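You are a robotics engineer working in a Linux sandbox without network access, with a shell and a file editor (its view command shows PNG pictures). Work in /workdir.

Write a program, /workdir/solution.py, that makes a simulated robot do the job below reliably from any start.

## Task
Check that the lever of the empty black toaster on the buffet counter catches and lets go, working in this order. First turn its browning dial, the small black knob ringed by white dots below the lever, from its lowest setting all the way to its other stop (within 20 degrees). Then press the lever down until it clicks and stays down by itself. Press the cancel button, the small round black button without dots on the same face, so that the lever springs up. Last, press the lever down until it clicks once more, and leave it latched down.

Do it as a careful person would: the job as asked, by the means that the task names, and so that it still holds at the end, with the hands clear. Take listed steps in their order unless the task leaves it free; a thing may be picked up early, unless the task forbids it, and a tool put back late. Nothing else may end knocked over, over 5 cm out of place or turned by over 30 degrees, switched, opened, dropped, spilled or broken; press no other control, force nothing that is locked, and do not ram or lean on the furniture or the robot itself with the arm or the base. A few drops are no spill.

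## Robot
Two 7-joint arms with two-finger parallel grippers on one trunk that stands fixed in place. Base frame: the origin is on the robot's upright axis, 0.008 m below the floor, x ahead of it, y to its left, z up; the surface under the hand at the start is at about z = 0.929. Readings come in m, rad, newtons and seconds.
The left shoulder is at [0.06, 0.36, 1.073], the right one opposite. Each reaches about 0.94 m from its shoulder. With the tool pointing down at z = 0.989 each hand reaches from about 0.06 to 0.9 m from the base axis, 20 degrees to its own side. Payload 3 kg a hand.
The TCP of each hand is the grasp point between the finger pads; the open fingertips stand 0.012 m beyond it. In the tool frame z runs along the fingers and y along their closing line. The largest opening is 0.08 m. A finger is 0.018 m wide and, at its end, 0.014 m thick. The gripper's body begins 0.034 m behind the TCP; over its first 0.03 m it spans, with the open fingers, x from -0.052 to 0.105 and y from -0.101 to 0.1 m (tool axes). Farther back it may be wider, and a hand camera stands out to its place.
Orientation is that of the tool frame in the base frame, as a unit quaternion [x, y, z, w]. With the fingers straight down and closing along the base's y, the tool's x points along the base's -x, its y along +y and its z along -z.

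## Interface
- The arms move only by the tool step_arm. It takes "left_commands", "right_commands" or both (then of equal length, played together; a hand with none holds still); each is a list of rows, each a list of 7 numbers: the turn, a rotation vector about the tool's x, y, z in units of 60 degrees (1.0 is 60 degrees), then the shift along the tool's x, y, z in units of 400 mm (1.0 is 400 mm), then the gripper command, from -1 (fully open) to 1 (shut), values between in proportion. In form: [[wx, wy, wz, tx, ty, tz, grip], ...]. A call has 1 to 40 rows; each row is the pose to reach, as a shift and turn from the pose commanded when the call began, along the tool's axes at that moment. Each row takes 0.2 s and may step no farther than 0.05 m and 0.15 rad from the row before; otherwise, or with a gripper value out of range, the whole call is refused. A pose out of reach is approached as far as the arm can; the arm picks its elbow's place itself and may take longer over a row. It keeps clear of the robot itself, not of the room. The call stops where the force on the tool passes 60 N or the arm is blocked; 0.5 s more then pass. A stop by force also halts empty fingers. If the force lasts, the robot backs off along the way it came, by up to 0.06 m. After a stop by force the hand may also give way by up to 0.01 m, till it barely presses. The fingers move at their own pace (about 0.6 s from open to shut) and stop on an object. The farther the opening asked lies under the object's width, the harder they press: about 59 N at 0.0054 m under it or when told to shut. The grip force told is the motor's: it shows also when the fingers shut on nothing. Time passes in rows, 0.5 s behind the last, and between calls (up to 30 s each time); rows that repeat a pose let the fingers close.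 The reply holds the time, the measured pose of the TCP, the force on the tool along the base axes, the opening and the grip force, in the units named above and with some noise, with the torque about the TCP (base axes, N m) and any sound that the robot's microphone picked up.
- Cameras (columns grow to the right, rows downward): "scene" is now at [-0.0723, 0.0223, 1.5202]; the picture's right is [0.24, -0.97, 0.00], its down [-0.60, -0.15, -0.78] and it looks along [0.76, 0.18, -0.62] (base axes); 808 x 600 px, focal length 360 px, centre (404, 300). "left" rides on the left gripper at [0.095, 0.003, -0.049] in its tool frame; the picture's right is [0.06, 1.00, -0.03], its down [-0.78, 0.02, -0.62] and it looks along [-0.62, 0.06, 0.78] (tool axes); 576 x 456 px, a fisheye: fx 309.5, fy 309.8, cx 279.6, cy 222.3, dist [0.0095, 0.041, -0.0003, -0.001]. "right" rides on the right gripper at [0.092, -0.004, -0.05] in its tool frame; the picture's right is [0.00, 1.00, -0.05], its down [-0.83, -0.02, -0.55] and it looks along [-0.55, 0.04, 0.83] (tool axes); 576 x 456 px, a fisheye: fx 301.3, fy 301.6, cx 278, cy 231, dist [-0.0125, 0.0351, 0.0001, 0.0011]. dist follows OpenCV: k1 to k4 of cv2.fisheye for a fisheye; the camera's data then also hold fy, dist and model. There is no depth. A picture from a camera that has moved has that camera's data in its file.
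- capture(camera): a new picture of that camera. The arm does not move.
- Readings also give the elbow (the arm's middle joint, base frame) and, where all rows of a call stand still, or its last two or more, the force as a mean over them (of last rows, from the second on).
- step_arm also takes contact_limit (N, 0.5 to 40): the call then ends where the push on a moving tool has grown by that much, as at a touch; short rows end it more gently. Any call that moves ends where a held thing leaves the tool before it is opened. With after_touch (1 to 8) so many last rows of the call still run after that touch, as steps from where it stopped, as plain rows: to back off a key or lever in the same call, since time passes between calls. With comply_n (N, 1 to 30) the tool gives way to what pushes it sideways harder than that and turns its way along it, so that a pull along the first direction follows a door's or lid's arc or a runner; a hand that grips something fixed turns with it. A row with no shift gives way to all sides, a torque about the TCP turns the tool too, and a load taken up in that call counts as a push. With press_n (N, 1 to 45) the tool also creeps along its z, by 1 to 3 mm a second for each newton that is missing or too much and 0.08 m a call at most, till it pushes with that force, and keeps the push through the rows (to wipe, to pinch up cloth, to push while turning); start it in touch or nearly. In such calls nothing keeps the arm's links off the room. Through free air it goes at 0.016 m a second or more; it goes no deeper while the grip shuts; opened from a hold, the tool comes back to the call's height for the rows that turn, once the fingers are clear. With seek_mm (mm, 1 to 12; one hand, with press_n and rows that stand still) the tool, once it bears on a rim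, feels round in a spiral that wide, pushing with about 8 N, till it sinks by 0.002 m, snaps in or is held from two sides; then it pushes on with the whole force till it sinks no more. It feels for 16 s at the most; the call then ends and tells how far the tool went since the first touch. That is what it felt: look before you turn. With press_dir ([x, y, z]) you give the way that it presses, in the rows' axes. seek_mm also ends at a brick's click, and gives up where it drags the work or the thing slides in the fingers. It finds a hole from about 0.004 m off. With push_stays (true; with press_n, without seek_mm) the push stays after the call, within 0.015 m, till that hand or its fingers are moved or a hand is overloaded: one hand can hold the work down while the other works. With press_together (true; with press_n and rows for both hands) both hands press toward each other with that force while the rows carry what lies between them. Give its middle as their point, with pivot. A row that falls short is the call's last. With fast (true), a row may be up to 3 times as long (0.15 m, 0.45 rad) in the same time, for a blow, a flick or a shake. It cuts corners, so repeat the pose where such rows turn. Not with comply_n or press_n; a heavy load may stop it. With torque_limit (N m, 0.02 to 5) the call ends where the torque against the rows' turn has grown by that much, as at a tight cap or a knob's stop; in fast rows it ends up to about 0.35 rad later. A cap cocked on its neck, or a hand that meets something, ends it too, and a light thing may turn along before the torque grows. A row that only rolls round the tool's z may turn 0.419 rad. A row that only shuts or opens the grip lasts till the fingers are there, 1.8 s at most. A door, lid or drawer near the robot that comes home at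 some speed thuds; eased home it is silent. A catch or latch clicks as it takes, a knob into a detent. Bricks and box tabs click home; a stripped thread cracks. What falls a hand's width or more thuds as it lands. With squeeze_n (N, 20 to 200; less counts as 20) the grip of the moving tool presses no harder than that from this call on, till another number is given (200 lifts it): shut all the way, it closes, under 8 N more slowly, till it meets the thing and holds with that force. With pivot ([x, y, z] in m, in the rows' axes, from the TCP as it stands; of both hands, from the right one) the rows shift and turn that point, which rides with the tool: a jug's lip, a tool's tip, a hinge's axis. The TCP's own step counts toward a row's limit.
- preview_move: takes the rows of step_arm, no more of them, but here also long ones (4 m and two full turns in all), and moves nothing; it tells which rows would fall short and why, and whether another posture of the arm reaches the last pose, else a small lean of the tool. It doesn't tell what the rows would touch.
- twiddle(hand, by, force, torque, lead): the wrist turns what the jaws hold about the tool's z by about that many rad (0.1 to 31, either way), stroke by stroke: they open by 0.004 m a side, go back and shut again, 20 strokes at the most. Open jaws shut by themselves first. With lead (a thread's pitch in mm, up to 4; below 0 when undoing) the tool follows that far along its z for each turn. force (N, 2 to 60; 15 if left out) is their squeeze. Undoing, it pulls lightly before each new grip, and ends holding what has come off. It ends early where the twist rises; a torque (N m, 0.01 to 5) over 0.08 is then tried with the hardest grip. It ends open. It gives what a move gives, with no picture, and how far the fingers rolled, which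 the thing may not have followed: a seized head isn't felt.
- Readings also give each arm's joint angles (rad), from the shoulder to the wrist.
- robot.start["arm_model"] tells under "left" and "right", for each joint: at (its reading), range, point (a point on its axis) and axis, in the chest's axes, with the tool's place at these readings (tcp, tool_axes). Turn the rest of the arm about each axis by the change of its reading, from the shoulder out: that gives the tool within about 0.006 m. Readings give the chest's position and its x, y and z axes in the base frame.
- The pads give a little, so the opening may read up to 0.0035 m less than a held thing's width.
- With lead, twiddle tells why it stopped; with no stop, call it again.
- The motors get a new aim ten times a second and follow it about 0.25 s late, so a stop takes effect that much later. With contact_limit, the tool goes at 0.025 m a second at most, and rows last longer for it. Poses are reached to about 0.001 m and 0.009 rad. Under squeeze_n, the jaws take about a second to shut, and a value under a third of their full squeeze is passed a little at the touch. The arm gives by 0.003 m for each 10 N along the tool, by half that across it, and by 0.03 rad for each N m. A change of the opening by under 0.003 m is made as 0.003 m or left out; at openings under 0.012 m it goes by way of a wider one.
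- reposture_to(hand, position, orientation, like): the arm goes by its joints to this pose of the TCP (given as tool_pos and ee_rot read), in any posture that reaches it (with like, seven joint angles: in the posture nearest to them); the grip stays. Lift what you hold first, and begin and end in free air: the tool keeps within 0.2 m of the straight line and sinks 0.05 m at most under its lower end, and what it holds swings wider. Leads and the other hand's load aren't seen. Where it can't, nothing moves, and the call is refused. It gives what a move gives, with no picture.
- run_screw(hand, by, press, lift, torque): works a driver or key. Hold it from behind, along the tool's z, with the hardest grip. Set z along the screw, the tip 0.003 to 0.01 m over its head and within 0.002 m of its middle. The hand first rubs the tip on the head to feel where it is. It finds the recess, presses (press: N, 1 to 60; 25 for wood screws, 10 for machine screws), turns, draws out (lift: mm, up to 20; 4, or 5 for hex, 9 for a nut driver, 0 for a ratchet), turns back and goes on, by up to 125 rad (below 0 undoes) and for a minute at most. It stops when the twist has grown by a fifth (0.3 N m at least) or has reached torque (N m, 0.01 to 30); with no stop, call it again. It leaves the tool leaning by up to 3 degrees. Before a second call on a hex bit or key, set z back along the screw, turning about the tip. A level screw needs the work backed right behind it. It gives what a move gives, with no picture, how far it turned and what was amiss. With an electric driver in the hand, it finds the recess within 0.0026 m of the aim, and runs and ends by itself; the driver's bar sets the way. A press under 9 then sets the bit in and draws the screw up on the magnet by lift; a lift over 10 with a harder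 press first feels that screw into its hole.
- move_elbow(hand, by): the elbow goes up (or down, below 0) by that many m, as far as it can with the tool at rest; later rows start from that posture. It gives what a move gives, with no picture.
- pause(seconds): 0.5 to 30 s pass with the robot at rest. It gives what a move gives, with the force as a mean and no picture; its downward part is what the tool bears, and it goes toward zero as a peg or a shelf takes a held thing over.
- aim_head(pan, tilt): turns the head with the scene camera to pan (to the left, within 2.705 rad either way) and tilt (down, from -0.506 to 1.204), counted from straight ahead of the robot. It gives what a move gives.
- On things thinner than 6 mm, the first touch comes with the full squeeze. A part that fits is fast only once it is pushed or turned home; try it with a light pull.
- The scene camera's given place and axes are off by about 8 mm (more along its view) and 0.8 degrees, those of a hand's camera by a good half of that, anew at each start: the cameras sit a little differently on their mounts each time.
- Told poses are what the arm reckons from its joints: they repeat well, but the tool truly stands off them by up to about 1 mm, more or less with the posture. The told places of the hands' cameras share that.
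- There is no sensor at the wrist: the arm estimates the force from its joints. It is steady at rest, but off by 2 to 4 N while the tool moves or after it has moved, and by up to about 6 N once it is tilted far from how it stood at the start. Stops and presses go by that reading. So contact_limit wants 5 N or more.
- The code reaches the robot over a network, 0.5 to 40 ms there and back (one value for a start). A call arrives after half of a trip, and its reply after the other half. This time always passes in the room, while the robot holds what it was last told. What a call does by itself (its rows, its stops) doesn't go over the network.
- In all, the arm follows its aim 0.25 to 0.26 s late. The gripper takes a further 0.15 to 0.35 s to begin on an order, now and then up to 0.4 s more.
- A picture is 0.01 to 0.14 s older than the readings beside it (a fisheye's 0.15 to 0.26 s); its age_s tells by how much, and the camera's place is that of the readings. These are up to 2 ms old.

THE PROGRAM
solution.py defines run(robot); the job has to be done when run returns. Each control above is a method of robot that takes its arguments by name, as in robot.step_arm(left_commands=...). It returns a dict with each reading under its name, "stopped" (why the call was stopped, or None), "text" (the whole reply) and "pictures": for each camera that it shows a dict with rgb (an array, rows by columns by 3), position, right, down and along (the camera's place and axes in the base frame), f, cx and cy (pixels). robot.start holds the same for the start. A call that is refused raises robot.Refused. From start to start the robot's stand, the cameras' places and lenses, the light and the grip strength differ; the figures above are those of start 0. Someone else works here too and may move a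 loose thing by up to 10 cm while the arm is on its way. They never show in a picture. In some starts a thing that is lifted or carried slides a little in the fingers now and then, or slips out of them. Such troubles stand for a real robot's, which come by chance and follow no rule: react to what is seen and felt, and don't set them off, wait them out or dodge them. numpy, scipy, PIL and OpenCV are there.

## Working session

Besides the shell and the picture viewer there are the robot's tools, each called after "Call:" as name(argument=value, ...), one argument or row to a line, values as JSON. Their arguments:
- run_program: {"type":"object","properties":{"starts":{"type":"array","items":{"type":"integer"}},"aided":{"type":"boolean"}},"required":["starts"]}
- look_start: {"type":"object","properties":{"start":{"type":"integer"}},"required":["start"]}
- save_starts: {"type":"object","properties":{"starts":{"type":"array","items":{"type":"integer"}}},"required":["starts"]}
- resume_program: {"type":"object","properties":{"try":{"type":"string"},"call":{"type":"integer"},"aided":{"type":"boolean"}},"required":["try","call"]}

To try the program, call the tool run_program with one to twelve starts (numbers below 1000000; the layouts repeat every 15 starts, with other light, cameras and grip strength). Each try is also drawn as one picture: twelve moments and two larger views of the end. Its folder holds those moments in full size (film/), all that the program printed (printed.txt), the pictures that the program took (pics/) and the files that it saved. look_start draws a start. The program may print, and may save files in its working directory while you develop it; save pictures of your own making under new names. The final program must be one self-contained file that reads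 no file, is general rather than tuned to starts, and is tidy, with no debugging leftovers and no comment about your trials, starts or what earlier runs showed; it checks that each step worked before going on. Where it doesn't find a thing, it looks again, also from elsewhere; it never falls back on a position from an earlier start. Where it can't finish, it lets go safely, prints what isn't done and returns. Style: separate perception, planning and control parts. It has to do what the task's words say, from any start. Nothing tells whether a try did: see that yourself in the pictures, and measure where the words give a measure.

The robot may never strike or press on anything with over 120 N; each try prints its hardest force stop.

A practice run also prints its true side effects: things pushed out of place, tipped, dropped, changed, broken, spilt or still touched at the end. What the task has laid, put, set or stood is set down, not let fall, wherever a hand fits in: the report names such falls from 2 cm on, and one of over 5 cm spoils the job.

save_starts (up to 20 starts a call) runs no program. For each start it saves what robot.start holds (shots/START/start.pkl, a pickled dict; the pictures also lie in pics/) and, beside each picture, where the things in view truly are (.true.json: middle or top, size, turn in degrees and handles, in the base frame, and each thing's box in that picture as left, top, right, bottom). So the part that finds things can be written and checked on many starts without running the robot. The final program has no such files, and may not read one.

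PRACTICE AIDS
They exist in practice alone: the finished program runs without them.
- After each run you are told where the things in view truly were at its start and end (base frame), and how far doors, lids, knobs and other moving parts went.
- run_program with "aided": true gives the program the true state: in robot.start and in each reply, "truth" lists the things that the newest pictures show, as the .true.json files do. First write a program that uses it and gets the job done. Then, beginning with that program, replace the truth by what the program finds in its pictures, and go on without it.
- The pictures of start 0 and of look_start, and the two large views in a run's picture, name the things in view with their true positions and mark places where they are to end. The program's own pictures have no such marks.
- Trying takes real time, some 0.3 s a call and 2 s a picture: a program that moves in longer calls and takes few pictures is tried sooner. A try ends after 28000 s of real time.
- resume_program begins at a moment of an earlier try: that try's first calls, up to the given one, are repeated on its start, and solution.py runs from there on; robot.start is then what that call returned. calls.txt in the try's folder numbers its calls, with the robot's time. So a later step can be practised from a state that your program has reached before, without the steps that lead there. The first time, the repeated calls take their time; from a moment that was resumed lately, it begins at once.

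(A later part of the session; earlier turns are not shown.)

View /workdir/pics/scs.png

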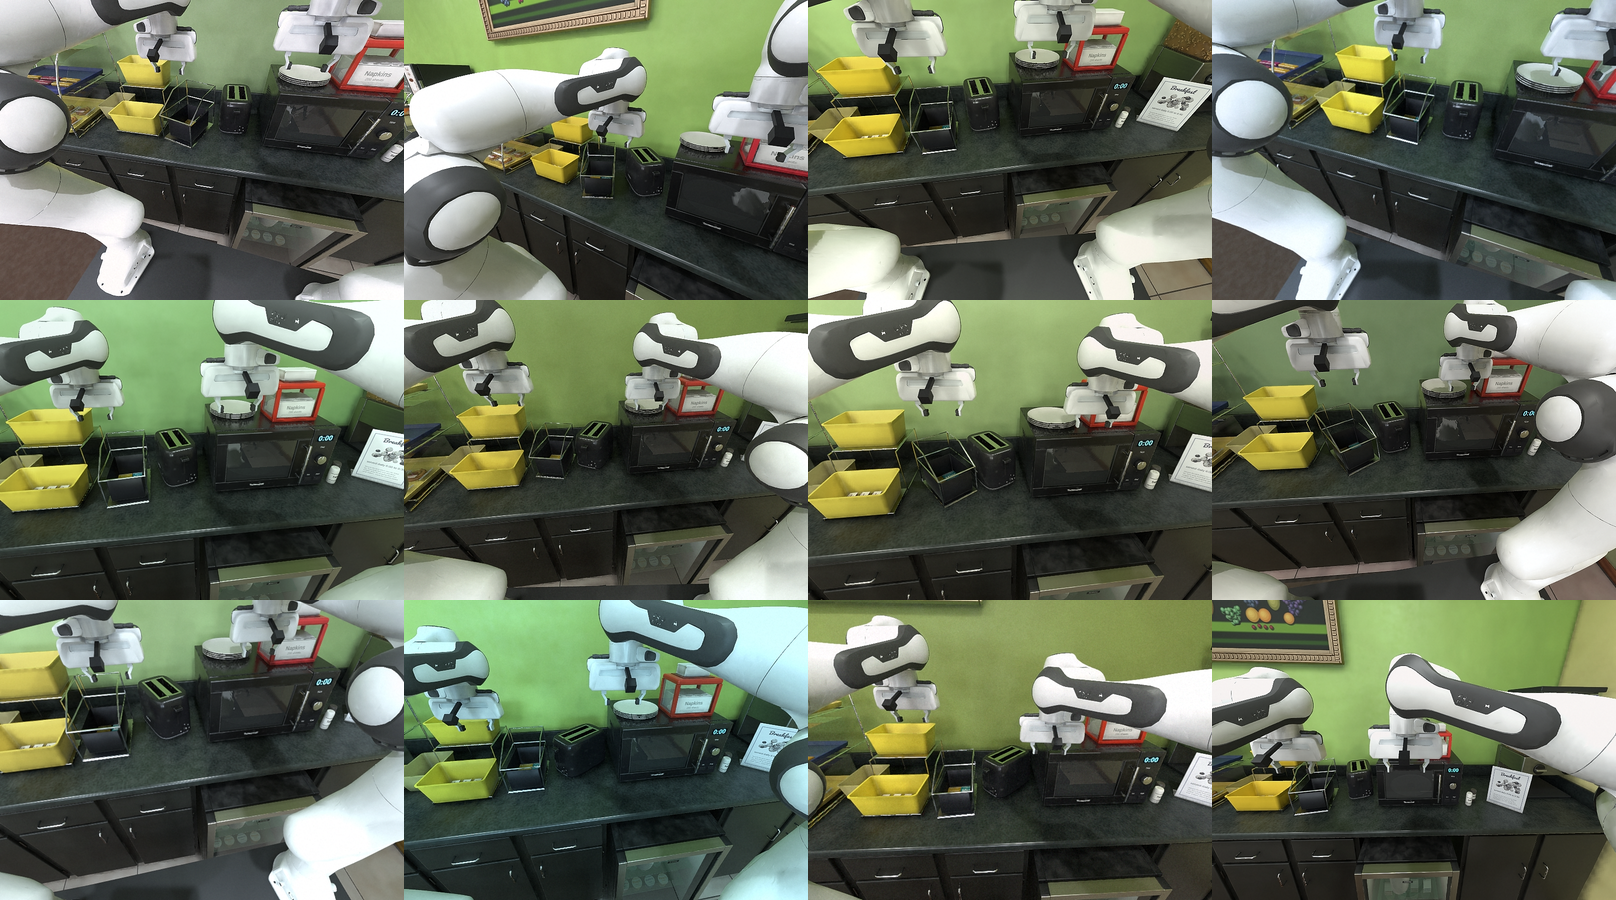

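View /workdir/pics/crops.png

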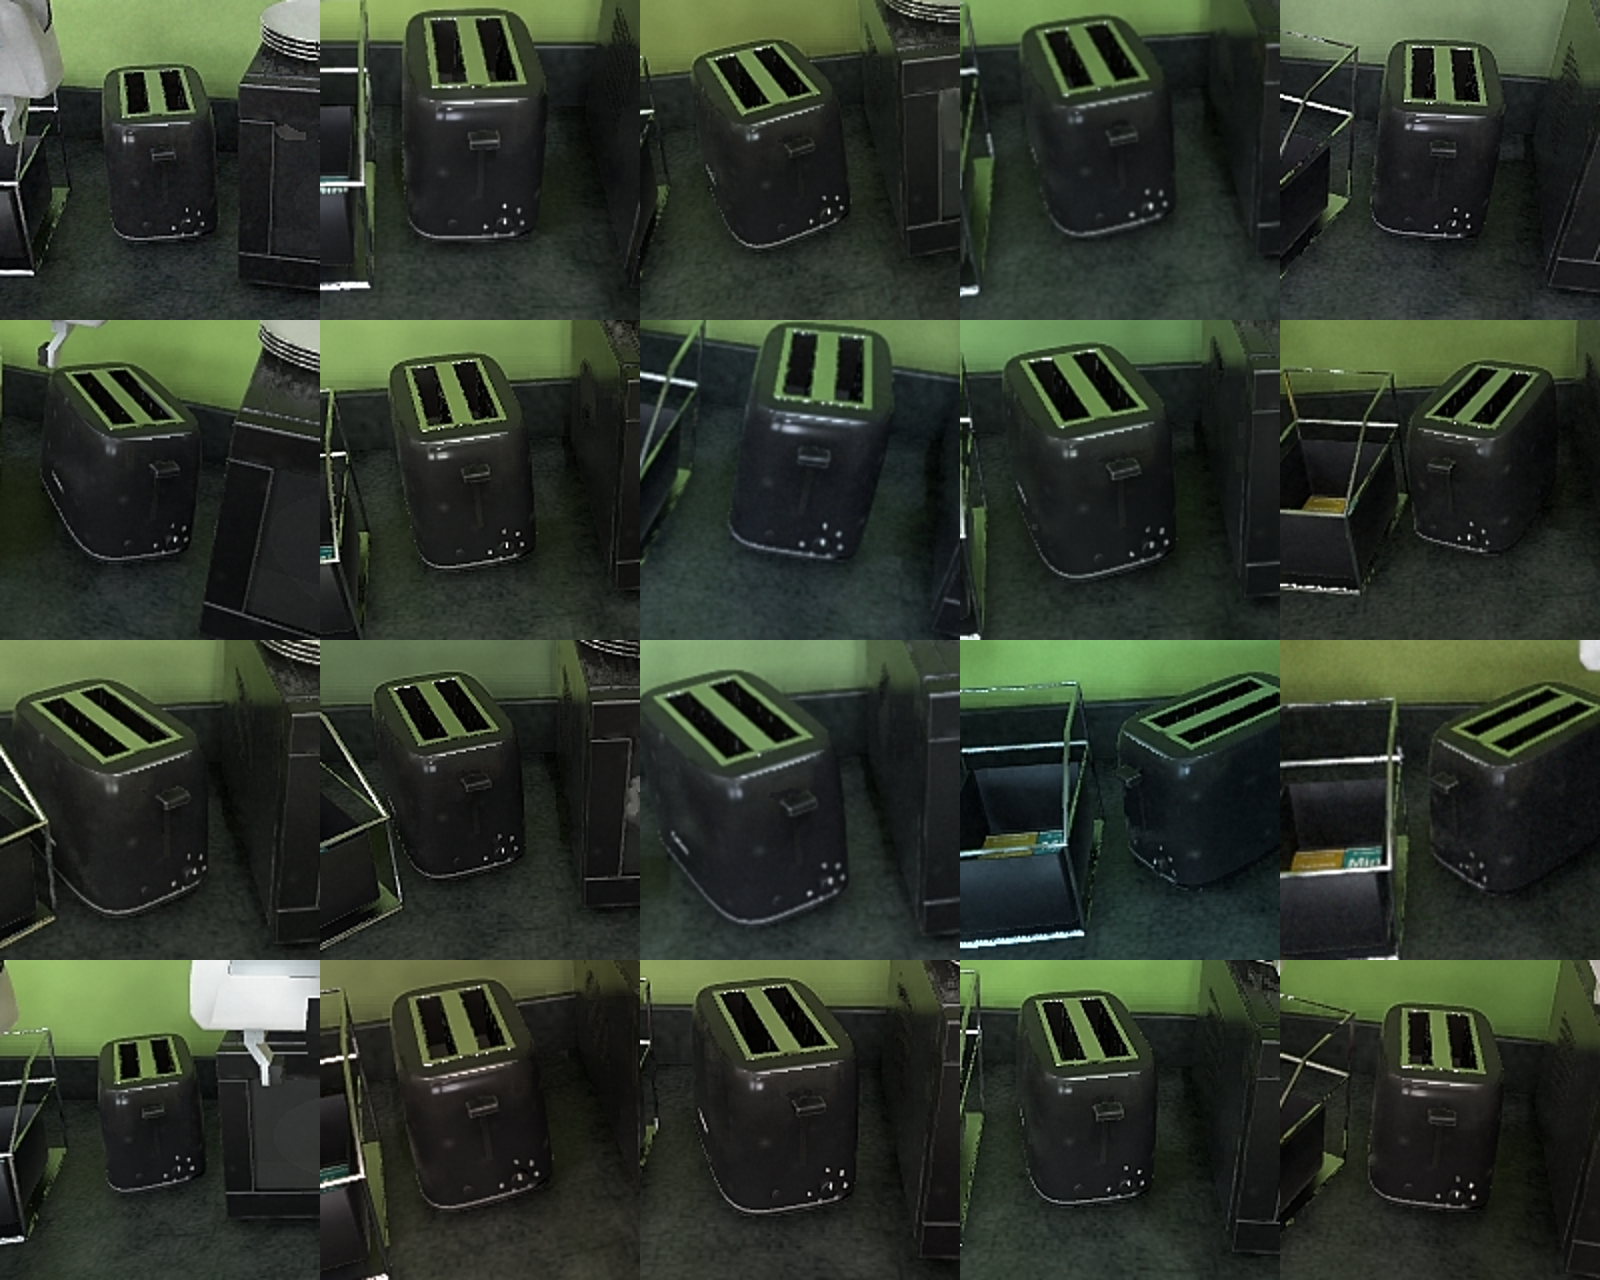

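```bash
cd /workdir; cat > t3.py <<'E'
import json,pickle,numpy as np,cv2,glob
W=np.full((1200,2000,3),255,np.uint8)
for s in range(15):
    T={}
    for ss in [s,s+15]:
      for f in glob.glob(f'shots/{ss}/pics/*.true.json'):
        for t in json.load(open(f))['things']:
            T.setdefault(t['name'],t)
    im=np.full((400,400,3),255,np.uint8)
    d=T['toaster browning dial']; P=np.array(d['pivot'][:2])
    L=np.array(T['toaster lever']['centre'][:2])-np.array(T['toaster lever']['handles'][0][:2]); a=L/np.linalg.norm(L); l=np.array([-a[1],a[0]])
    px=lambda p:(int(200-(p[1]-P[1])*500),int(200-(p[0]-P[0])*500))
    def rect(c,a,h0,h1,col):
        l=np.array([-a[1],a[0]])
        cv2.polylines(im,[np.array([px(c+i*h0*a+j*h1*l) for i,j in[(1,1),(1,-1),(-1,-1),(-1,1)]])],True,col,1)
    rect(P+0.03*l+0.135*a,a,.135,.085,(0,0,0))
    rect(P-0.08*a,a,.035,.1,(0,0,255)); rect(P-0.2*a,a,.09,.055,(0,0,255));rect(P-0.022*a,a,.022,.025,(0,0,255))
    for n,t in T.items():
        if 'size' in t and t['foot_top_z'][0]<1.0 and t['size'][0]>0.06 and n!='toaster':
            y=np.radians(t['yaw']);rect(np.array(t['centre'][:2]),np.array([np.cos(y),np.sin(y)]),t['size'][0]/2,t['size'][1]/2,(0,140,0))
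    if 'microwave door' in T:
        m=T['microwave door'];p=np.array(m['pivot'][:2]);c=np.array(m['centre'][:2]);v=c-p;ang=np.arctan2(v[1],v[0])-0.08;v=np.array([np.cos(ang),np.sin(ang)]);n=np.array([-v[1],v[0]])
        rect(p+0.245*v+0.18*n,v,.25,.18,(255,0,0))
    print(s,np.degrees(np.arctan2(a[1],a[0])).round(1),T.get('wire tea rack'),T.get('microwave door',{}).get('pivot'), T.get('toaster'))
    cv2.putText(im,str(s),(5,20),0,.6,(0,0,0));cv2.rectangle(im,(0,0),(399,399),(128,128,128))
    W[400*(s//5):400*(s//5+1),400*(s%5):400*(s%5+1)]=im
cv2.imwrite('pics/top.png',cv2.resize(W,None,fx=.75,fy=.75,interpolation=cv2.INTER_AREA))
E
python3 t3.py
```

```text
0 21.6 None [0.719, 0.207, 1.076] None
1 10.6 None [0.571, -0.129, 1.06] {'name': 'toaster', 'centre': [0.772, 0.073, 1.008], 'size': [0.17, 0.27, 0.19], 'yaw': -79.0, 'tilt': 0, 'foot_top_z': [0.913, 1.103], 'box': [392, 162, 465, 279]}
2 22.9 {'name': 'wire tea rack', 'centre': [0.696, 0.345, 1.036], 'size': [0.168, 0.236, 0.222], 'yaw': -89.0, 'tilt': 0, 'foot_top_z': [0.925, 1.148], 'box': [250, 270, 357, 408]} [0.594, -0.07, 1.073] None
3 18.1 {'name': 'wire tea rack', 'centre': [0.64, 0.317, 1.05], 'size': [0.188, 0.264, 0.249], 'yaw': -82.0, 'tilt': 0, 'foot_top_z': [0.926, 1.175], 'box': [185, 261, 301, 419]} [0.551, -0.109, 1.073] None
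4 8.2 {'name': 'wire tea rack', 'centre': [0.649, 0.298, 1.049], 'size': [0.183, 0.257, 0.243], 'yaw': -104.0, 'tilt': 0, 'foot_top_z': [0.927, 1.17], 'box': [318, 158, 431, 298]} [0.61, -0.112, 1.075] None
5 39.9 None [0.6, 0.108, 1.075] None
6 12.1 {'name': 'wire tea rack', 'centre': [0.631, 0.29, 1.022], 'size': [0.165, 0.232, 0.218], 'yaw': -84.0, 'tilt': 0, 'foot_top_z': [0.913, 1.131], 'box': [202, 171, 301, 308]} [0.591, -0.113, 1.06] None
7 1.9 {'name': 'wire tea rack', 'centre': [0.689, 0.257, 1.031], 'size': [0.172, 0.242, 0.228], 'yaw': -96.0, 'tilt': 0, 'foot_top_z': [0.917, 1.145], 'box': [342, 146, 449, 290]} [0.556, -0.15, 1.064] None
8 15.7 {'name': 'wire tea rack', 'centre': [0.683, 0.214, 1.04], 'size': [0.174, 0.245, 0.231], 'yaw': -86.0, 'tilt': 0, 'foot_top_z': [0.925, 1.155], 'box': [195, 260, 302, 417]} [0.579, -0.164, 1.072] None
9 -20.1 None [0.583, -0.129, 1.076] None
10 33.0 None [0.581, -0.105, 1.076] None
11 13.6 None [0.555, -0.156, 1.072] None
12 22.7 None [0.565, -0.178, 1.058] None
13 -47.7 {'name': 'wire tea rack', 'centre': [0.688, 0.311, 1.026], 'size': [0.166, 0.233, 0.22], 'yaw': -85.0, 'tilt': 0, 'foot_top_z': [0.916, 1.136], 'box': [191, 252, 292, 386]} None None
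14 -40.2 {'name': 'wire tea rack', 'centre': [0.618, 0.284, 1.033], 'size': [0.168, 0.237, 0.223], 'yaw': -80.0, 'tilt': 0, 'foot_top_z': [0.921, 1.144], 'box': [247, 298, 339, 437]} [0.578, -0.134, 1.069] {'name': 'toaster', 'centre': [0.762, 0.051, 1.016], 'size': [0.17, 0.27, 0.19], 'yaw': -130.0, 'tilt': 0, 'foot_top_z': [0.921, 1.111], 'box': [348, 290, 445, 397]}
```

View /workdir/pics/top.png

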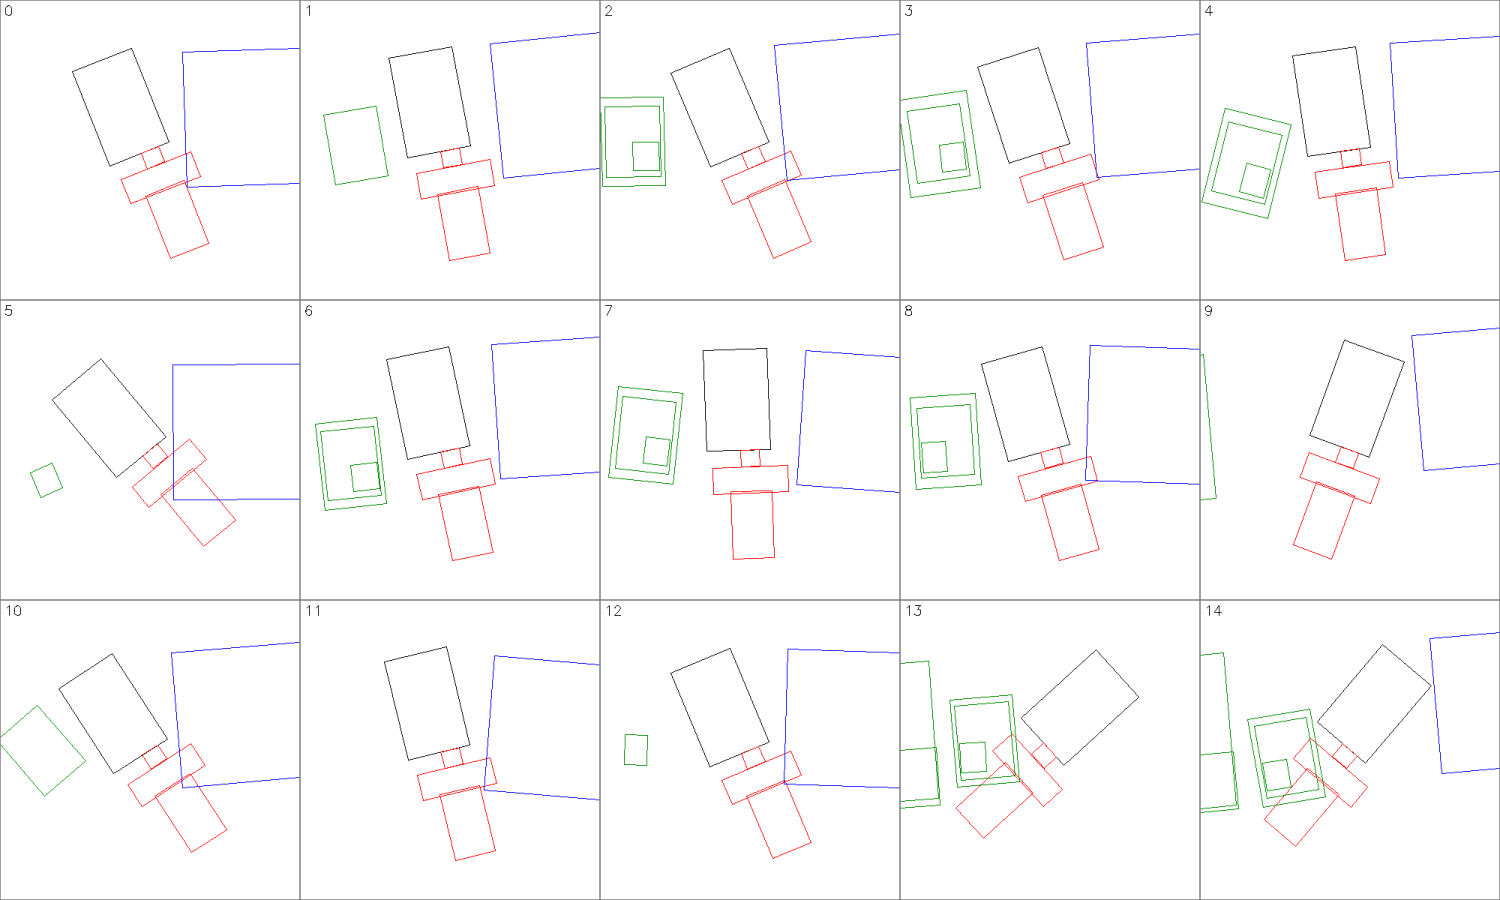

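```bash
mkdir -p /workdir/dev; cd /workdir; cat > dev/lib.py <<'E'
import numpy as np, pickle, cv2
from scipy.spatial.transform import Rotation as Rot
def RZ(a): return Rot.from_rotvec([0,0,a]).as_matrix()
def RY(a): return Rot.from_rotvec([0,a,0]).as_matrix()
def RX(a): return Rot.from_rotvec([a,0,0]).as_matrix()
rad=np.radians
def ori(yaw,pitch,roll=0):
    "degrees; roll 0 = camera on top"
    B=np.array([[0,0,1],[0,-1,0],[1,0,0.]])
    return RZ(rad(yaw))@RY(rad(pitch))@B@RZ(rad(roll))
class Kin:
    def __init__(s,st,hand):
        m=st['arm_model'][hand]; s.at=np.array(m['at']); s.rng=np.array(m['range']); c=np.array(st['chest position'])
        s.pt=np.array(m['point'])+c; s.ax=np.array(m['axis']); s.ax/=np.linalg.norm(s.ax,axis=1)[:,None]; s.tcp=np.array(m['tcp'])+c; s.R=np.array(m['tool_axes']).T
    def fk(s,q):
        R=np.eye(3);t=np.zeros(3);P=[];A=[]
        for i in range(7):
            P.append(R@s.pt[i]+t);A.append(R@s.ax[i])
            Ri=cv2.Rodrigues(s.ax[i]*(q[i]-s.at[i]))[0]
            t=t+R@(s.pt[i]-Ri@s.pt[i]);R=R@Ri
        return R@s.tcp+t,R@s.R,np.array(P),np.array(A)
    def ik(s,p,R,q,it=80,m=0.1):
        q=np.array(q,float);mid=s.rng.mean(1);half=(s.rng[:,1]-s.rng[:,0])/2
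        for k in range(it):
            pp,RR,P,A=s.fk(q)
            e=np.r_[p-pp,0.3*cv2.Rodrigues(R@RR.T)[0].ravel()]
            J=np.vstack([np.cross(A,pp-P).T,0.3*A.T])
            Ji=J.T@np.linalg.inv(J@J.T+1e-3*np.eye(6))
            z=-0.1*((q-mid)/half)**3*(k<it-15)
            d=Ji@e+(np.eye(7)-Ji@J)@z
            q=np.clip(q+d*min(1,0.4/max(np.abs(d).max(),1e-9)),s.rng[:,0]+m,s.rng[:,1]-m)
        return q,np.linalg.norm(e)
class Arm:
    def __init__(s,robot,hand):
        s.r=robot;s.h=hand;s.last=robot.start;s.g=1-2*robot.start[hand+'_opening']/0.08;s.g=float(np.clip(s.g,-1,1))
    @property
    def p(s): return np.array(s.last[s.h+'_tool_pos'])
    @property
    def R(s): return Rot.from_quat(s.last[s.h+'_ee_rot']).as_matrix()
    @property
    def F(s): return np.array(s.last[s.h+'_force'])
    @property
    def T(s): return np.array(s.last[s.h+'_wrist_torque'])
    @property
    def q(s): return np.array(s.last[s.h+'_joint angles'])
    def rows(s,rows,**k):
        s.last=s.r.step_arm(**{s.h+'_commands':[[float(v) for v in r] for r in rows]},**k);return s.last
    def go(s,p=None,R=None,g=None,step=0.04,turn=0.13,hold=0,**k):
        if g is not None: s.g=g
        p=s.p if p is None else np.array(p);R=s.R if R is None else R
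        d=s.R.T@(p-s.p);w=Rot.from_matrix(s.R.T@R).as_rotvec()
        n=min(40-hold,max(1,int(np.ceil(max(np.linalg.norm(d)/step,np.linalg.norm(w)/turn)))))
        rows=[list(w*i/n/rad(60))+list(d*i/n/0.4)+[s.g] for i in list(range(1,n+1))+[n]*hold]
        return s.rows(rows,**k)
    def rel(s,ds,**k):
        return s.rows([[0,0,0]+list(s.R.T@np.array(d)/0.4)+[s.g] for d in ds],**k)
    def repost(s,p,R,like=None):
        k={} if like is None else {'like':[float(v) for v in like]}
        s.last=s.r.reposture_to(hand=s.h,position=[float(v) for v in p],orientation=[float(v) for v in Rot.from_matrix(R).as_quat()],**k);return s.last
    def cap(s,cam=None):
        cam=cam or s.h
        s.last=s.r.capture(camera=cam);return s.last
def things(rep):
    t=rep.get('truth');
    if isinstance(t,dict): t=t.get('things',t)
    return {x['name']:x for x in t}
E
cat > dev/k1.py <<'E'
from lib import *
np.set_printoptions(precision=2,suppress=True)
st=pickle.load(open('../shots/7/start.pkl','rb'))
rng=np.random.default_rng(0)
for h in ['left','right']:
    K=Kin(st,h)
    for o in [(0,15,0),(0,60,180),(0,5,90),(0,5,-90),(-20,15,0),(20,15,0)]:
        out=[]
        for k in range(12):
            q0=K.at if k==0 else rng.uniform(K.rng[:,0],K.rng[:,1])
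            q,e=K.ik(np.array([.63,-.02,.96]),ori(*o),q0)
            if e<1e-3: out.append((np.abs(q-K.at).sum(),q,K.fk(q)[2][3]))
        out.sort(key=lambda x:x[0])
        print(h,o,len(out),*(out[0][1:] if out else ''))
E
cd dev; python3 k1.py
```

```text
left (0, 15, 0) 7 [ 0.24  0.46  0.51  2.06 -2.22  0.99 -0.69] [0.25 0.27 1.32]
left (0, 60, 180) 5 [ 0.67  0.4  -0.07  1.96 -0.66  0.43  1.16] [0.22 0.24 1.33]
left (0, 5, 90) 2 [ 0.53  0.46  0.23  2.08 -2.3   1.12 -2.09] [0.23 0.24 1.32]
left (0, 5, -90) 6 [ 0.49  0.47  0.27  2.08 -2.3   1.13  1.04] [0.24 0.24 1.32]
left (-20, 15, 0) 2 [ 1.02  0.42 -0.42  2.03 -2.71  0.58 -0.12] [0.19 0.21 1.33]
left (20, 15, 0) 6 [ 0.7   0.51  0.12  1.92 -1.75  1.14 -0.75] [0.23 0.21 1.31]
right (0, 15, 0) 8 [ 0.45  0.37  0.21  2.13 -2.25  0.88 -0.57] [ 0.22 -0.26  1.34]
right (0, 60, 180) 5 [ 0.49  0.34  0.05  2.04 -0.76  0.4   1.18] [ 0.22 -0.27  1.34]
right (0, 5, 90) 4 [ 0.24  0.44  0.47  2.18 -2.4   1.16  1.05] [ 0.25 -0.28  1.33]
right (0, 5, -90) 2 [ 0.9   0.41 -0.22  2.15 -2.29  0.99 -1.94] [ 0.2  -0.21  1.33]
right (-20, 15, 0) 5 [ 0.57  0.45  0.19  2.02 -1.82  1.13 -0.71] [ 0.23 -0.23  1.32]
right (20, 15, 0) 0
```

```bash
cd /workdir; cat > dev/e1.py <<'E'
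def run(robot):
    A=Arm(robot,'left');B=Arm(robot,'right');K=Kin(robot.start,'left')
    print(robot.start.get('truth'))
    log=[]
    def cap(c):
        r=A.cap(c);log.append(r);print(len(log)-1,c,A.p,A.q)
    A.go(p=[.42,.2,1.3]);print(A.last['text'],list(A.last['pictures']))
    B.go(p=[.35,-.35,1.35])
    R=ori(0,15);p=np.array([.47,0.02,1.1])
    q,e=K.ik(p,R,[0.24,0.46,0.51,2.06,-2.22,0.99,-0.69]);print(q,e)
    print(A.repost(p,R,q)['text'])
    cap('left');cap('scene')
    A.go([.53,0,1.02]);cap('left')
    A.go([.57,-.01,.985],g=1,hold=4);cap('left')
    A.go([.6,-.01,.975]);cap('left');cap('scene');cap('right')
    A.go([.5,0.02,1.1])
    B.go([.45,-.3,1.22],ori(90,60,180));cap('right')
    print(A.last['text'])
    pickle.dump(log,open('log.pkl','wb'))
E
cat dev/lib.py dev/e1.py > solution.py
```

```text
(no output)
```

Call:
run_program(
  starts=[7],
  aided=true,
)

```text
start 7: the program crashed; ended at 6 s after 4 calls; force stops 0; side effects: toaster lever was not taken as far as it goes; picture: runs/002_start7/film.png
truly, at the start (base frame, m): toaster browning dial middle [0.644, -0.022, 0.955], turned to 0.0 degrees (shut 0.0, open 250.0); toaster lever middle [0.753, 0.012, 1.043], slid to -0.0 (shut 0.0, open 0.076); breakfast plate middle [0.704, -0.255, 1.24], turned -92.0 degrees; breakfast plate middle [0.704, -0.256, 1.233], turned -99.0 degrees; breakfast plate middle [0.704, -0.256, 1.227], turned -97.0 degrees; breakfast plate middle [0.704, -0.256, 1.22], turned -94.0 degrees; microwave door middle [0.558, -0.342, 1.07], turned to 0.0 degrees (shut 0.0, open 100.0); dispenser napkin middle [0.69, -0.505, 1.307], its own corners [[0.641, -0.427, 1.307], [0.629, -0.566, 1.307], [0.735, -0.58, 1.308], [0.748, -0.442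, 1.309]], 100% lying open; napkin dispenser middle [0.69, -0.502, 1.297], turned -94.0 degrees; dispenser napkin middle [0.694, -0.505, 1.306], its own corners [[0.645, -0.427, 1.306], [0.632, -0.566, 1.306], [0.739, -0.581, 1.308], [0.752, -0.442, 1.306]], 100% lying open; wrapped napkin refill middle [0.69, -0.502, 1.267], turned -94.0 degrees; tea caddy middle [0.689, 0.257, 0.976], turned -96.0 degrees; wire tea rack middle [0.689, 0.257, 1.031], turned -96.0 degrees; tea sachet middle [0.646, 0.228, 0.932], turned -97.0 degrees; tea sachet middle [0.652, 0.294, 0.932], turned -96.0 degrees; tea sachet middle [0.726, 0.219, 0.932], turned -97.0 degrees
truly, at the end (base frame, m): toaster browning dial middle [0.644, -0.022, 0.955], turned to 0.0 degrees (shut 0.0, open 250.0); toaster lever middle [0.753, 0.012, 1.043], slid to -0.0 (shut 0.0, open 0.076); toaster cancel button middle [0.646, 0.038, 0.955], slid to -0.0 (shut 0.0, open 0.002); toaster middle [0.784, 0.012, 1.012], turned -88.0 degrees; microwave door middle [0.558, -0.342, 1.07], turned to 0.0 degrees (shut 0.0, open 100.0); tea caddy middle [0.689, 0.257, 0.976], turned -96.0 degrees; wire tea rack middle [0.689, 0.257, 1.031], turned -96.0 degrees; tea sachet middle [0.726, 0.219, 0.932], turned -97.0 degrees; tea sachet middle [0.652, 0.294, 0.932], turned -96.0 degrees; dispenser napkin middle [0.69, -0.505, 1.307], its own corners [[0.641, -0.427, 1.307], [0.629, -0.566, 1.307], [0.735, -0.58, 1.308], [0.748, -0.442, 1.309]], 100% lying open; napkin dispenser middle [0.69, -0.502, 1.297], turned -94.0 degrees; breakfast plate middle [0.704, -0.256, 1.22], turned -94.0 degrees; dispenser napkin middle [0.694, -0.505, 1.306], its own corners [[0.645, -0.427, 1.306], [0.632, -0.566, 1.306],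 [0.739, -0.581, 1.308], [0.752, -0.442, 1.306]], 100% lying open; stirrer drawer middle [0.595, 0.121, 0.754], slid to 0.0 (shut 0.0, open 0.38); breakfast plate middle [0.704, -0.256, 1.227], turned -97.0 degrees; wrapped napkin refill middle [0.69, -0.502, 1.267], turned -94.0 degrees
truly, parts that move: toaster browning dial turns from 0 (shut) to 250 (open) degrees: 0 at the start, 0 to 0 on the way, 0 at the end; toaster lever slides from 0 (shut) to 76 (open) mm: -0 at the start, -0 to -0 on the way, -0 at the end; microwave door turns from 0 (shut) to 100 (open) degrees: 0 at the start, 0 to 0 on the way, 0 at the end; microwave time dial turns from 0 (shut) to 330 (open) degrees: 0 at the start, 0 to 0 on the way, 0 at the end; stirrer drawer slides from 0 (shut) to 380 (open) mm: 0 at the start, 0 to 0 on the way, 0 at the end; toaster cancel button slides from 0 (shut) to 2 (open) mm: -0 at the start, -0 to -0 on the way, -0 at the end
top_z': [0.929, 0.935]}, {'name': 'tea sachet', 'centre': [0.726, 0.219, 0.932], 'size': [0.064, 0.07, 0.006], 'yaw': -97.0, 'tilt': 0, 'foot_top_z': [0.929, 0.935]}]
t: 1.1
left_tool_pos: [0.4202, 0.2001, 1.2993]
left_ee_rot: [-0.001, 1.0, 0.0, 0.001]
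left_force: [-0.8, 0.2, 1.7]
left_wrist_torque: [-0.02, -0.02, -0.23]
left_opening: 0.0799
left_grip_force: 0.0
left_joint angles: [0.218, -0.48, 0.143, 1.96, 0.065, 1.655, 0.353]
left_elbow: [-0.014, 0.3639, 1.3911]
right_tool_pos: [0.4871, -0.2356, 1.3284]
right_ee_rot: [0.0, 1.0, -0.001, 0.0]
right_force: [-0.5, -0.1, -0.3]
right_wrist_torque: [0.02, -0.03, -0.03]
right_opening: 0.0799
right_grip_force: 0.0
right_joint angles: [0.098, -0.297, 0.147, 1.721, 0.042, 1.714, 0.244]
right_elbow: [0.0449, -0.349, 1.3989]
left joints allow a turn about the tool's z of: [5.236, -2.967]
chest position: [0.0003, -0.0002, 1.0732]
chest axes: [[1.0, 0.0, -0.0004], [0.0, 1.0, 0.0], [0.0004, 0.0, 1.0]]
head pan, tilt: [0.265, 0.749] []
[ 0.17934756 -0.28291818  0.65796328  2.49971123 -1.78373577  0.72785336
 -0.80861313] 3.297435100541205e-16
t: 5.9
left_tool_pos: [0.4698, 0.0197, 1.0997]
left_ee_rot: [0.792, -0.002, 0.61, -0.001]
left_force: [-2.7, 1.7, 0.2]
left_wrist_torque: [-0.09, 0.18, 0.05]
left_opening: 0.0799
left_grip_force: 0.2
left_joint angles: [0.202, -0.278, 0.639, 2.499, -1.789, 0.738, -0.812]
left_elbow: [0.028, 0.3161, 1.395]
right_tool_pos: [0.3498, -0.3499, 1.3498]
right_ee_rot: [0.0, 1.0, -0.001, 0.0]
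right_force: [-1.3, -0.3, -0.4]
right_wrist_torque: [0.18, -0.1, -0.04]
right_opening: 0.0799
right_grip_force: 0.0
right_joint angles: [0.058, -0.705, -0.01, 1.984, -0.009, 1.862, 0.047]
right_elbow: [-0.082, -0.369, 1.3671]
chest position: [-0.0001, -0.0002, 1.0732]
chest axes: [[1.0, 0.0, 0.0], [0.0, 1.0, 0.0], [0.0, 0.0, 1.0]]
head pan, tilt: [0.265, 0.749]
Traceback (most recent call last):
  File "solution.py", line 78, in run
    cap('left');cap('scene')
    ~~~^^^^^^^^
  File "solution.py", line 72, in cap
    r=A.cap(c);log.append(r);print(len(log)-1,c,A.p,A.q)
                                                ^^^
  File "solution.py", line 37, in p
    def p(s): return np.array(s.last[s.h+'_tool_pos'])
                              ~~~~~~^^^^^^^^^^^^^^^^^
KeyError: 'left_tool_pos'
```

```bash
cd /workdir; sed -i 's/        s.last=s.r.capture(camera=cam);return s.last/        r=s.r.capture(camera=cam);return {**s.last,**r}/' dev/lib.py
sed -i "s/    print(robot.start.get('truth'))//; s/;print(A.last\['text'\],list(A.last\['pictures'\]))//; s/print(A.repost(p,R,q)\['text'\])/A.repost(p,R,q)/; s/    print(A.last\['text'\])/    print(robot.capture(camera='left').keys(),type(robot.start['truth']))/" dev/e1.py
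cat dev/lib.py dev/e1.py > solution.py
```

```text
(no output)
```

Call:
run_program(
  starts=[7],
  aided=true,
)

```text
start 7: the program ran to its end; ended at 15 s after 17 calls; force stops 0; side effects: toaster lever was not taken as far as it goes; picture: runs/003_start7/film.png
truly, at the start (base frame, m): toaster browning dial middle [0.644, -0.022, 0.955], turned to 0.0 degrees (shut 0.0, open 250.0); toaster lever middle [0.753, 0.012, 1.043], slid to -0.0 (shut 0.0, open 0.076); breakfast plate middle [0.704, -0.255, 1.24], turned -92.0 degrees; breakfast plate middle [0.704, -0.256, 1.233], turned -99.0 degrees; breakfast plate middle [0.704, -0.256, 1.227], turned -97.0 degrees; breakfast plate middle [0.704, -0.256, 1.22], turned -94.0 degrees; microwave door middle [0.558, -0.342, 1.07], turned to 0.0 degrees (shut 0.0, open 100.0); dispenser napkin middle [0.69, -0.505, 1.307], its own corners [[0.641, -0.427, 1.307], [0.629, -0.566, 1.307], [0.735, -0.58, 1.308], [0.748, -0.442, 1.309]], 100% lying open; napkin dispenser middle [0.69, -0.502, 1.297], turned -94.0 degrees; dispenser napkin middle [0.694, -0.505, 1.306], its own corners [[0.645, -0.427, 1.306], [0.632, -0.566, 1.306], [0.739, -0.581, 1.308], [0.752, -0.442, 1.306]], 100% lying open; wrapped napkin refill middle [0.69, -0.502, 1.267], turned -94.0 degrees; tea caddy middle [0.689, 0.257, 0.976], turned -96.0 degrees; wire tea rack middle [0.689, 0.257, 1.031], turned -96.0 degrees; tea sachet middle [0.646, 0.228, 0.932], turned -97.0 degrees; tea sachet middle [0.652, 0.294, 0.932], turned -96.0 degrees; tea sachet middle [0.726, 0.219, 0.932], turned -97.0 degrees
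truly, at the end (base frame, m): toaster browning dial middle [0.644, -0.022, 0.955], turned to 0.0 degrees (shut 0.0, open 250.0); toaster lever middle [0.753, 0.012, 1.043], slid to -0.0 (shut 0.0, open 0.076); toaster cancel button middle [0.646, 0.038, 0.955], slid to -0.0 (shut 0.0, open 0.002); microwave door middle [0.558, -0.342, 1.07], turned to 0.0 degrees (shut 0.0, open 100.0); breakfast plate middle [0.704, -0.256, 1.22], turned -94.0 degrees; breakfast plate middle [0.704, -0.256, 1.227], turned -97.0 degrees; breakfast plate middle [0.704, -0.255, 1.24], turned -92.0 degrees; breakfast plate middle [0.704, -0.256, 1.233], turned -99.0 degrees; toaster middle [0.784, 0.012, 1.012], turned -88.0 degrees; wrapped napkin refill middle [0.69, -0.502, 1.267], turned -94.0 degrees; napkin dispenser middle [0.69, -0.502, 1.297], turned -94.0 degrees; tea caddy middle [0.689, 0.257, 0.976], turned -96.0 degrees; wire tea rack middle [0.689, 0.257, 1.031], turned -96.0 degrees; tea sachet middle [0.652, 0.294, 0.932], turned -96.0 degrees; stirrer drawer middle [0.595, 0.121, 0.754], slid to 0.0 (shut 0.0, open 0.38); microwave stop button middle [0.528, -0.568, 0.967], slid to -0.0 (shut 0.0, open 0.002)
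truly, parts that move: toaster browning dial turns from 0 (shut) to 250 (open) degrees: 0 at the start, 0 to 0 on the way, 0 at the end; toaster lever slides from 0 (shut) to 76 (open) mm: -0 at the start, -0 to -0 on the way, -0 at the end; microwave door turns from 0 (shut) to 100 (open) degrees: 0 at the start, 0 to 0 on the way, 0 at the end; microwave time dial turns from 0 (shut) to 330 (open) degrees: 0 at the start, 0 to 0 on the way, 0 at the end; stirrer drawer slides from 0 (shut) to 380 (open) mm: 0 at the start, 0 to 0 on the way, 0 at the end; toaster cancel button slides from 0 (shut) to 2 (open) mm: -0 at the start, -0 to -0 on the way, -0 at the end; microwave turntable turns from 0 (shut) to 90 (open) degrees: 0 at the start, 0 to 0 on the way, 0 at the end; microwave stop button slides from 0 (shut) to 2 (open) mm: -0 at the start, -0 to -0 on the way, -0 at the end
[ 0.17934756 -0.28291818  0.65796328  2.49971123 -1.78373577  0.72785336
 -0.80861313] 3.297435100541205e-16
0 left [0.4695 0.0204 1.1   ] [ 0.211 -0.279  0.628  2.501 -1.789  0.735 -0.813]
1 scene [0.4695 0.0204 1.1   ] [ 0.211 -0.279  0.628  2.501 -1.789  0.735 -0.813]
2 left [ 5.3020e-01 -5.0000e-04  1.0207e+00] [ 0.178  0.108  0.649  2.354 -2.039  0.948 -0.675]
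3 left [ 0.5703 -0.0097  0.9842] [ 0.187  0.295  0.613  2.243 -2.138  1.011 -0.668]
4 left [ 0.5995 -0.0108  0.9752] [ 0.182  0.372  0.583  2.166 -2.185  1.002 -0.682]
5 scene [ 0.5995 -0.0108  0.9752] [ 0.182  0.372  0.583  2.166 -2.185  1.002 -0.682]
6 right [ 0.5995 -0.0108  0.9752] [ 0.182  0.372  0.583  2.166 -2.185  1.002 -0.682]
7 right [0.5005 0.0208 1.0993] [ 0.175 -0.201  0.614  2.438 -1.855  0.735 -0.803]
dict_keys(['stopped', 'text', 'taken', 'truth', 'pictures']) <class 'list'>
```

```bash
cd /workdir; ls runs/003_start7 runs/003_start7/pics; cat > dev/v.py <<'E'
import pickle,numpy as np,cv2
def gam(im,g=0.6): return (255*(im/255.)**g).astype(np.uint8)
def tile(ims,nc,path,size=None):
    if size: ims=[cv2.resize(i,size,interpolation=cv2.INTER_CUBIC if size[0]>i.shape[1] else cv2.INTER_AREA) for i in ims]
    ims=[np.dstack([i]*3) if i.ndim==2 else i for i in ims]
    h=max(i.shape[0] for i in ims);w=max(i.shape[1] for i in ims);nr=-(-len(ims)//nc)
    W=np.zeros((h*nr,w*nc,3),np.uint8)
    for k,i in enumerate(ims): W[h*(k//nc):h*(k//nc)+i.shape[0],w*(k%nc):w*(k%nc)+i.shape[1]]=i
    cv2.imwrite(path,W[:,:,::-1])
def pics(run): return [list(r['pictures'].values())[0] for r in pickle.load(open(f'/workdir/runs/{run}/log.pkl','rb'))]
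E
cd dev; python3 -c "
from v import *
P=pics('003_start7')
tile([gam(P[i]['rgb']) for i in (0,2,3,4,7)]+[P[5]['rgb'][0:456,150:726]],3,'../pics/a.png')"
```

```text
runs/003_start7:
calls.txt
film
film.png
log.pkl
pics
printed.txt
solution.py

runs/003_start7/pics:
000_left.json
000_left.png
000_right.json
000_right.png
000_scene.json
000_scene.png
005_left.json
005_left.png
006_scene.json
006_scene.png
008_left.json
008_left.png
010_left.json
010_left.png
012_left.json
012_left.png
013_scene.json
013_scene.png
014_right.json
014_right.png
017_right.json
017_right.png
018_left.json
018_left.png
```

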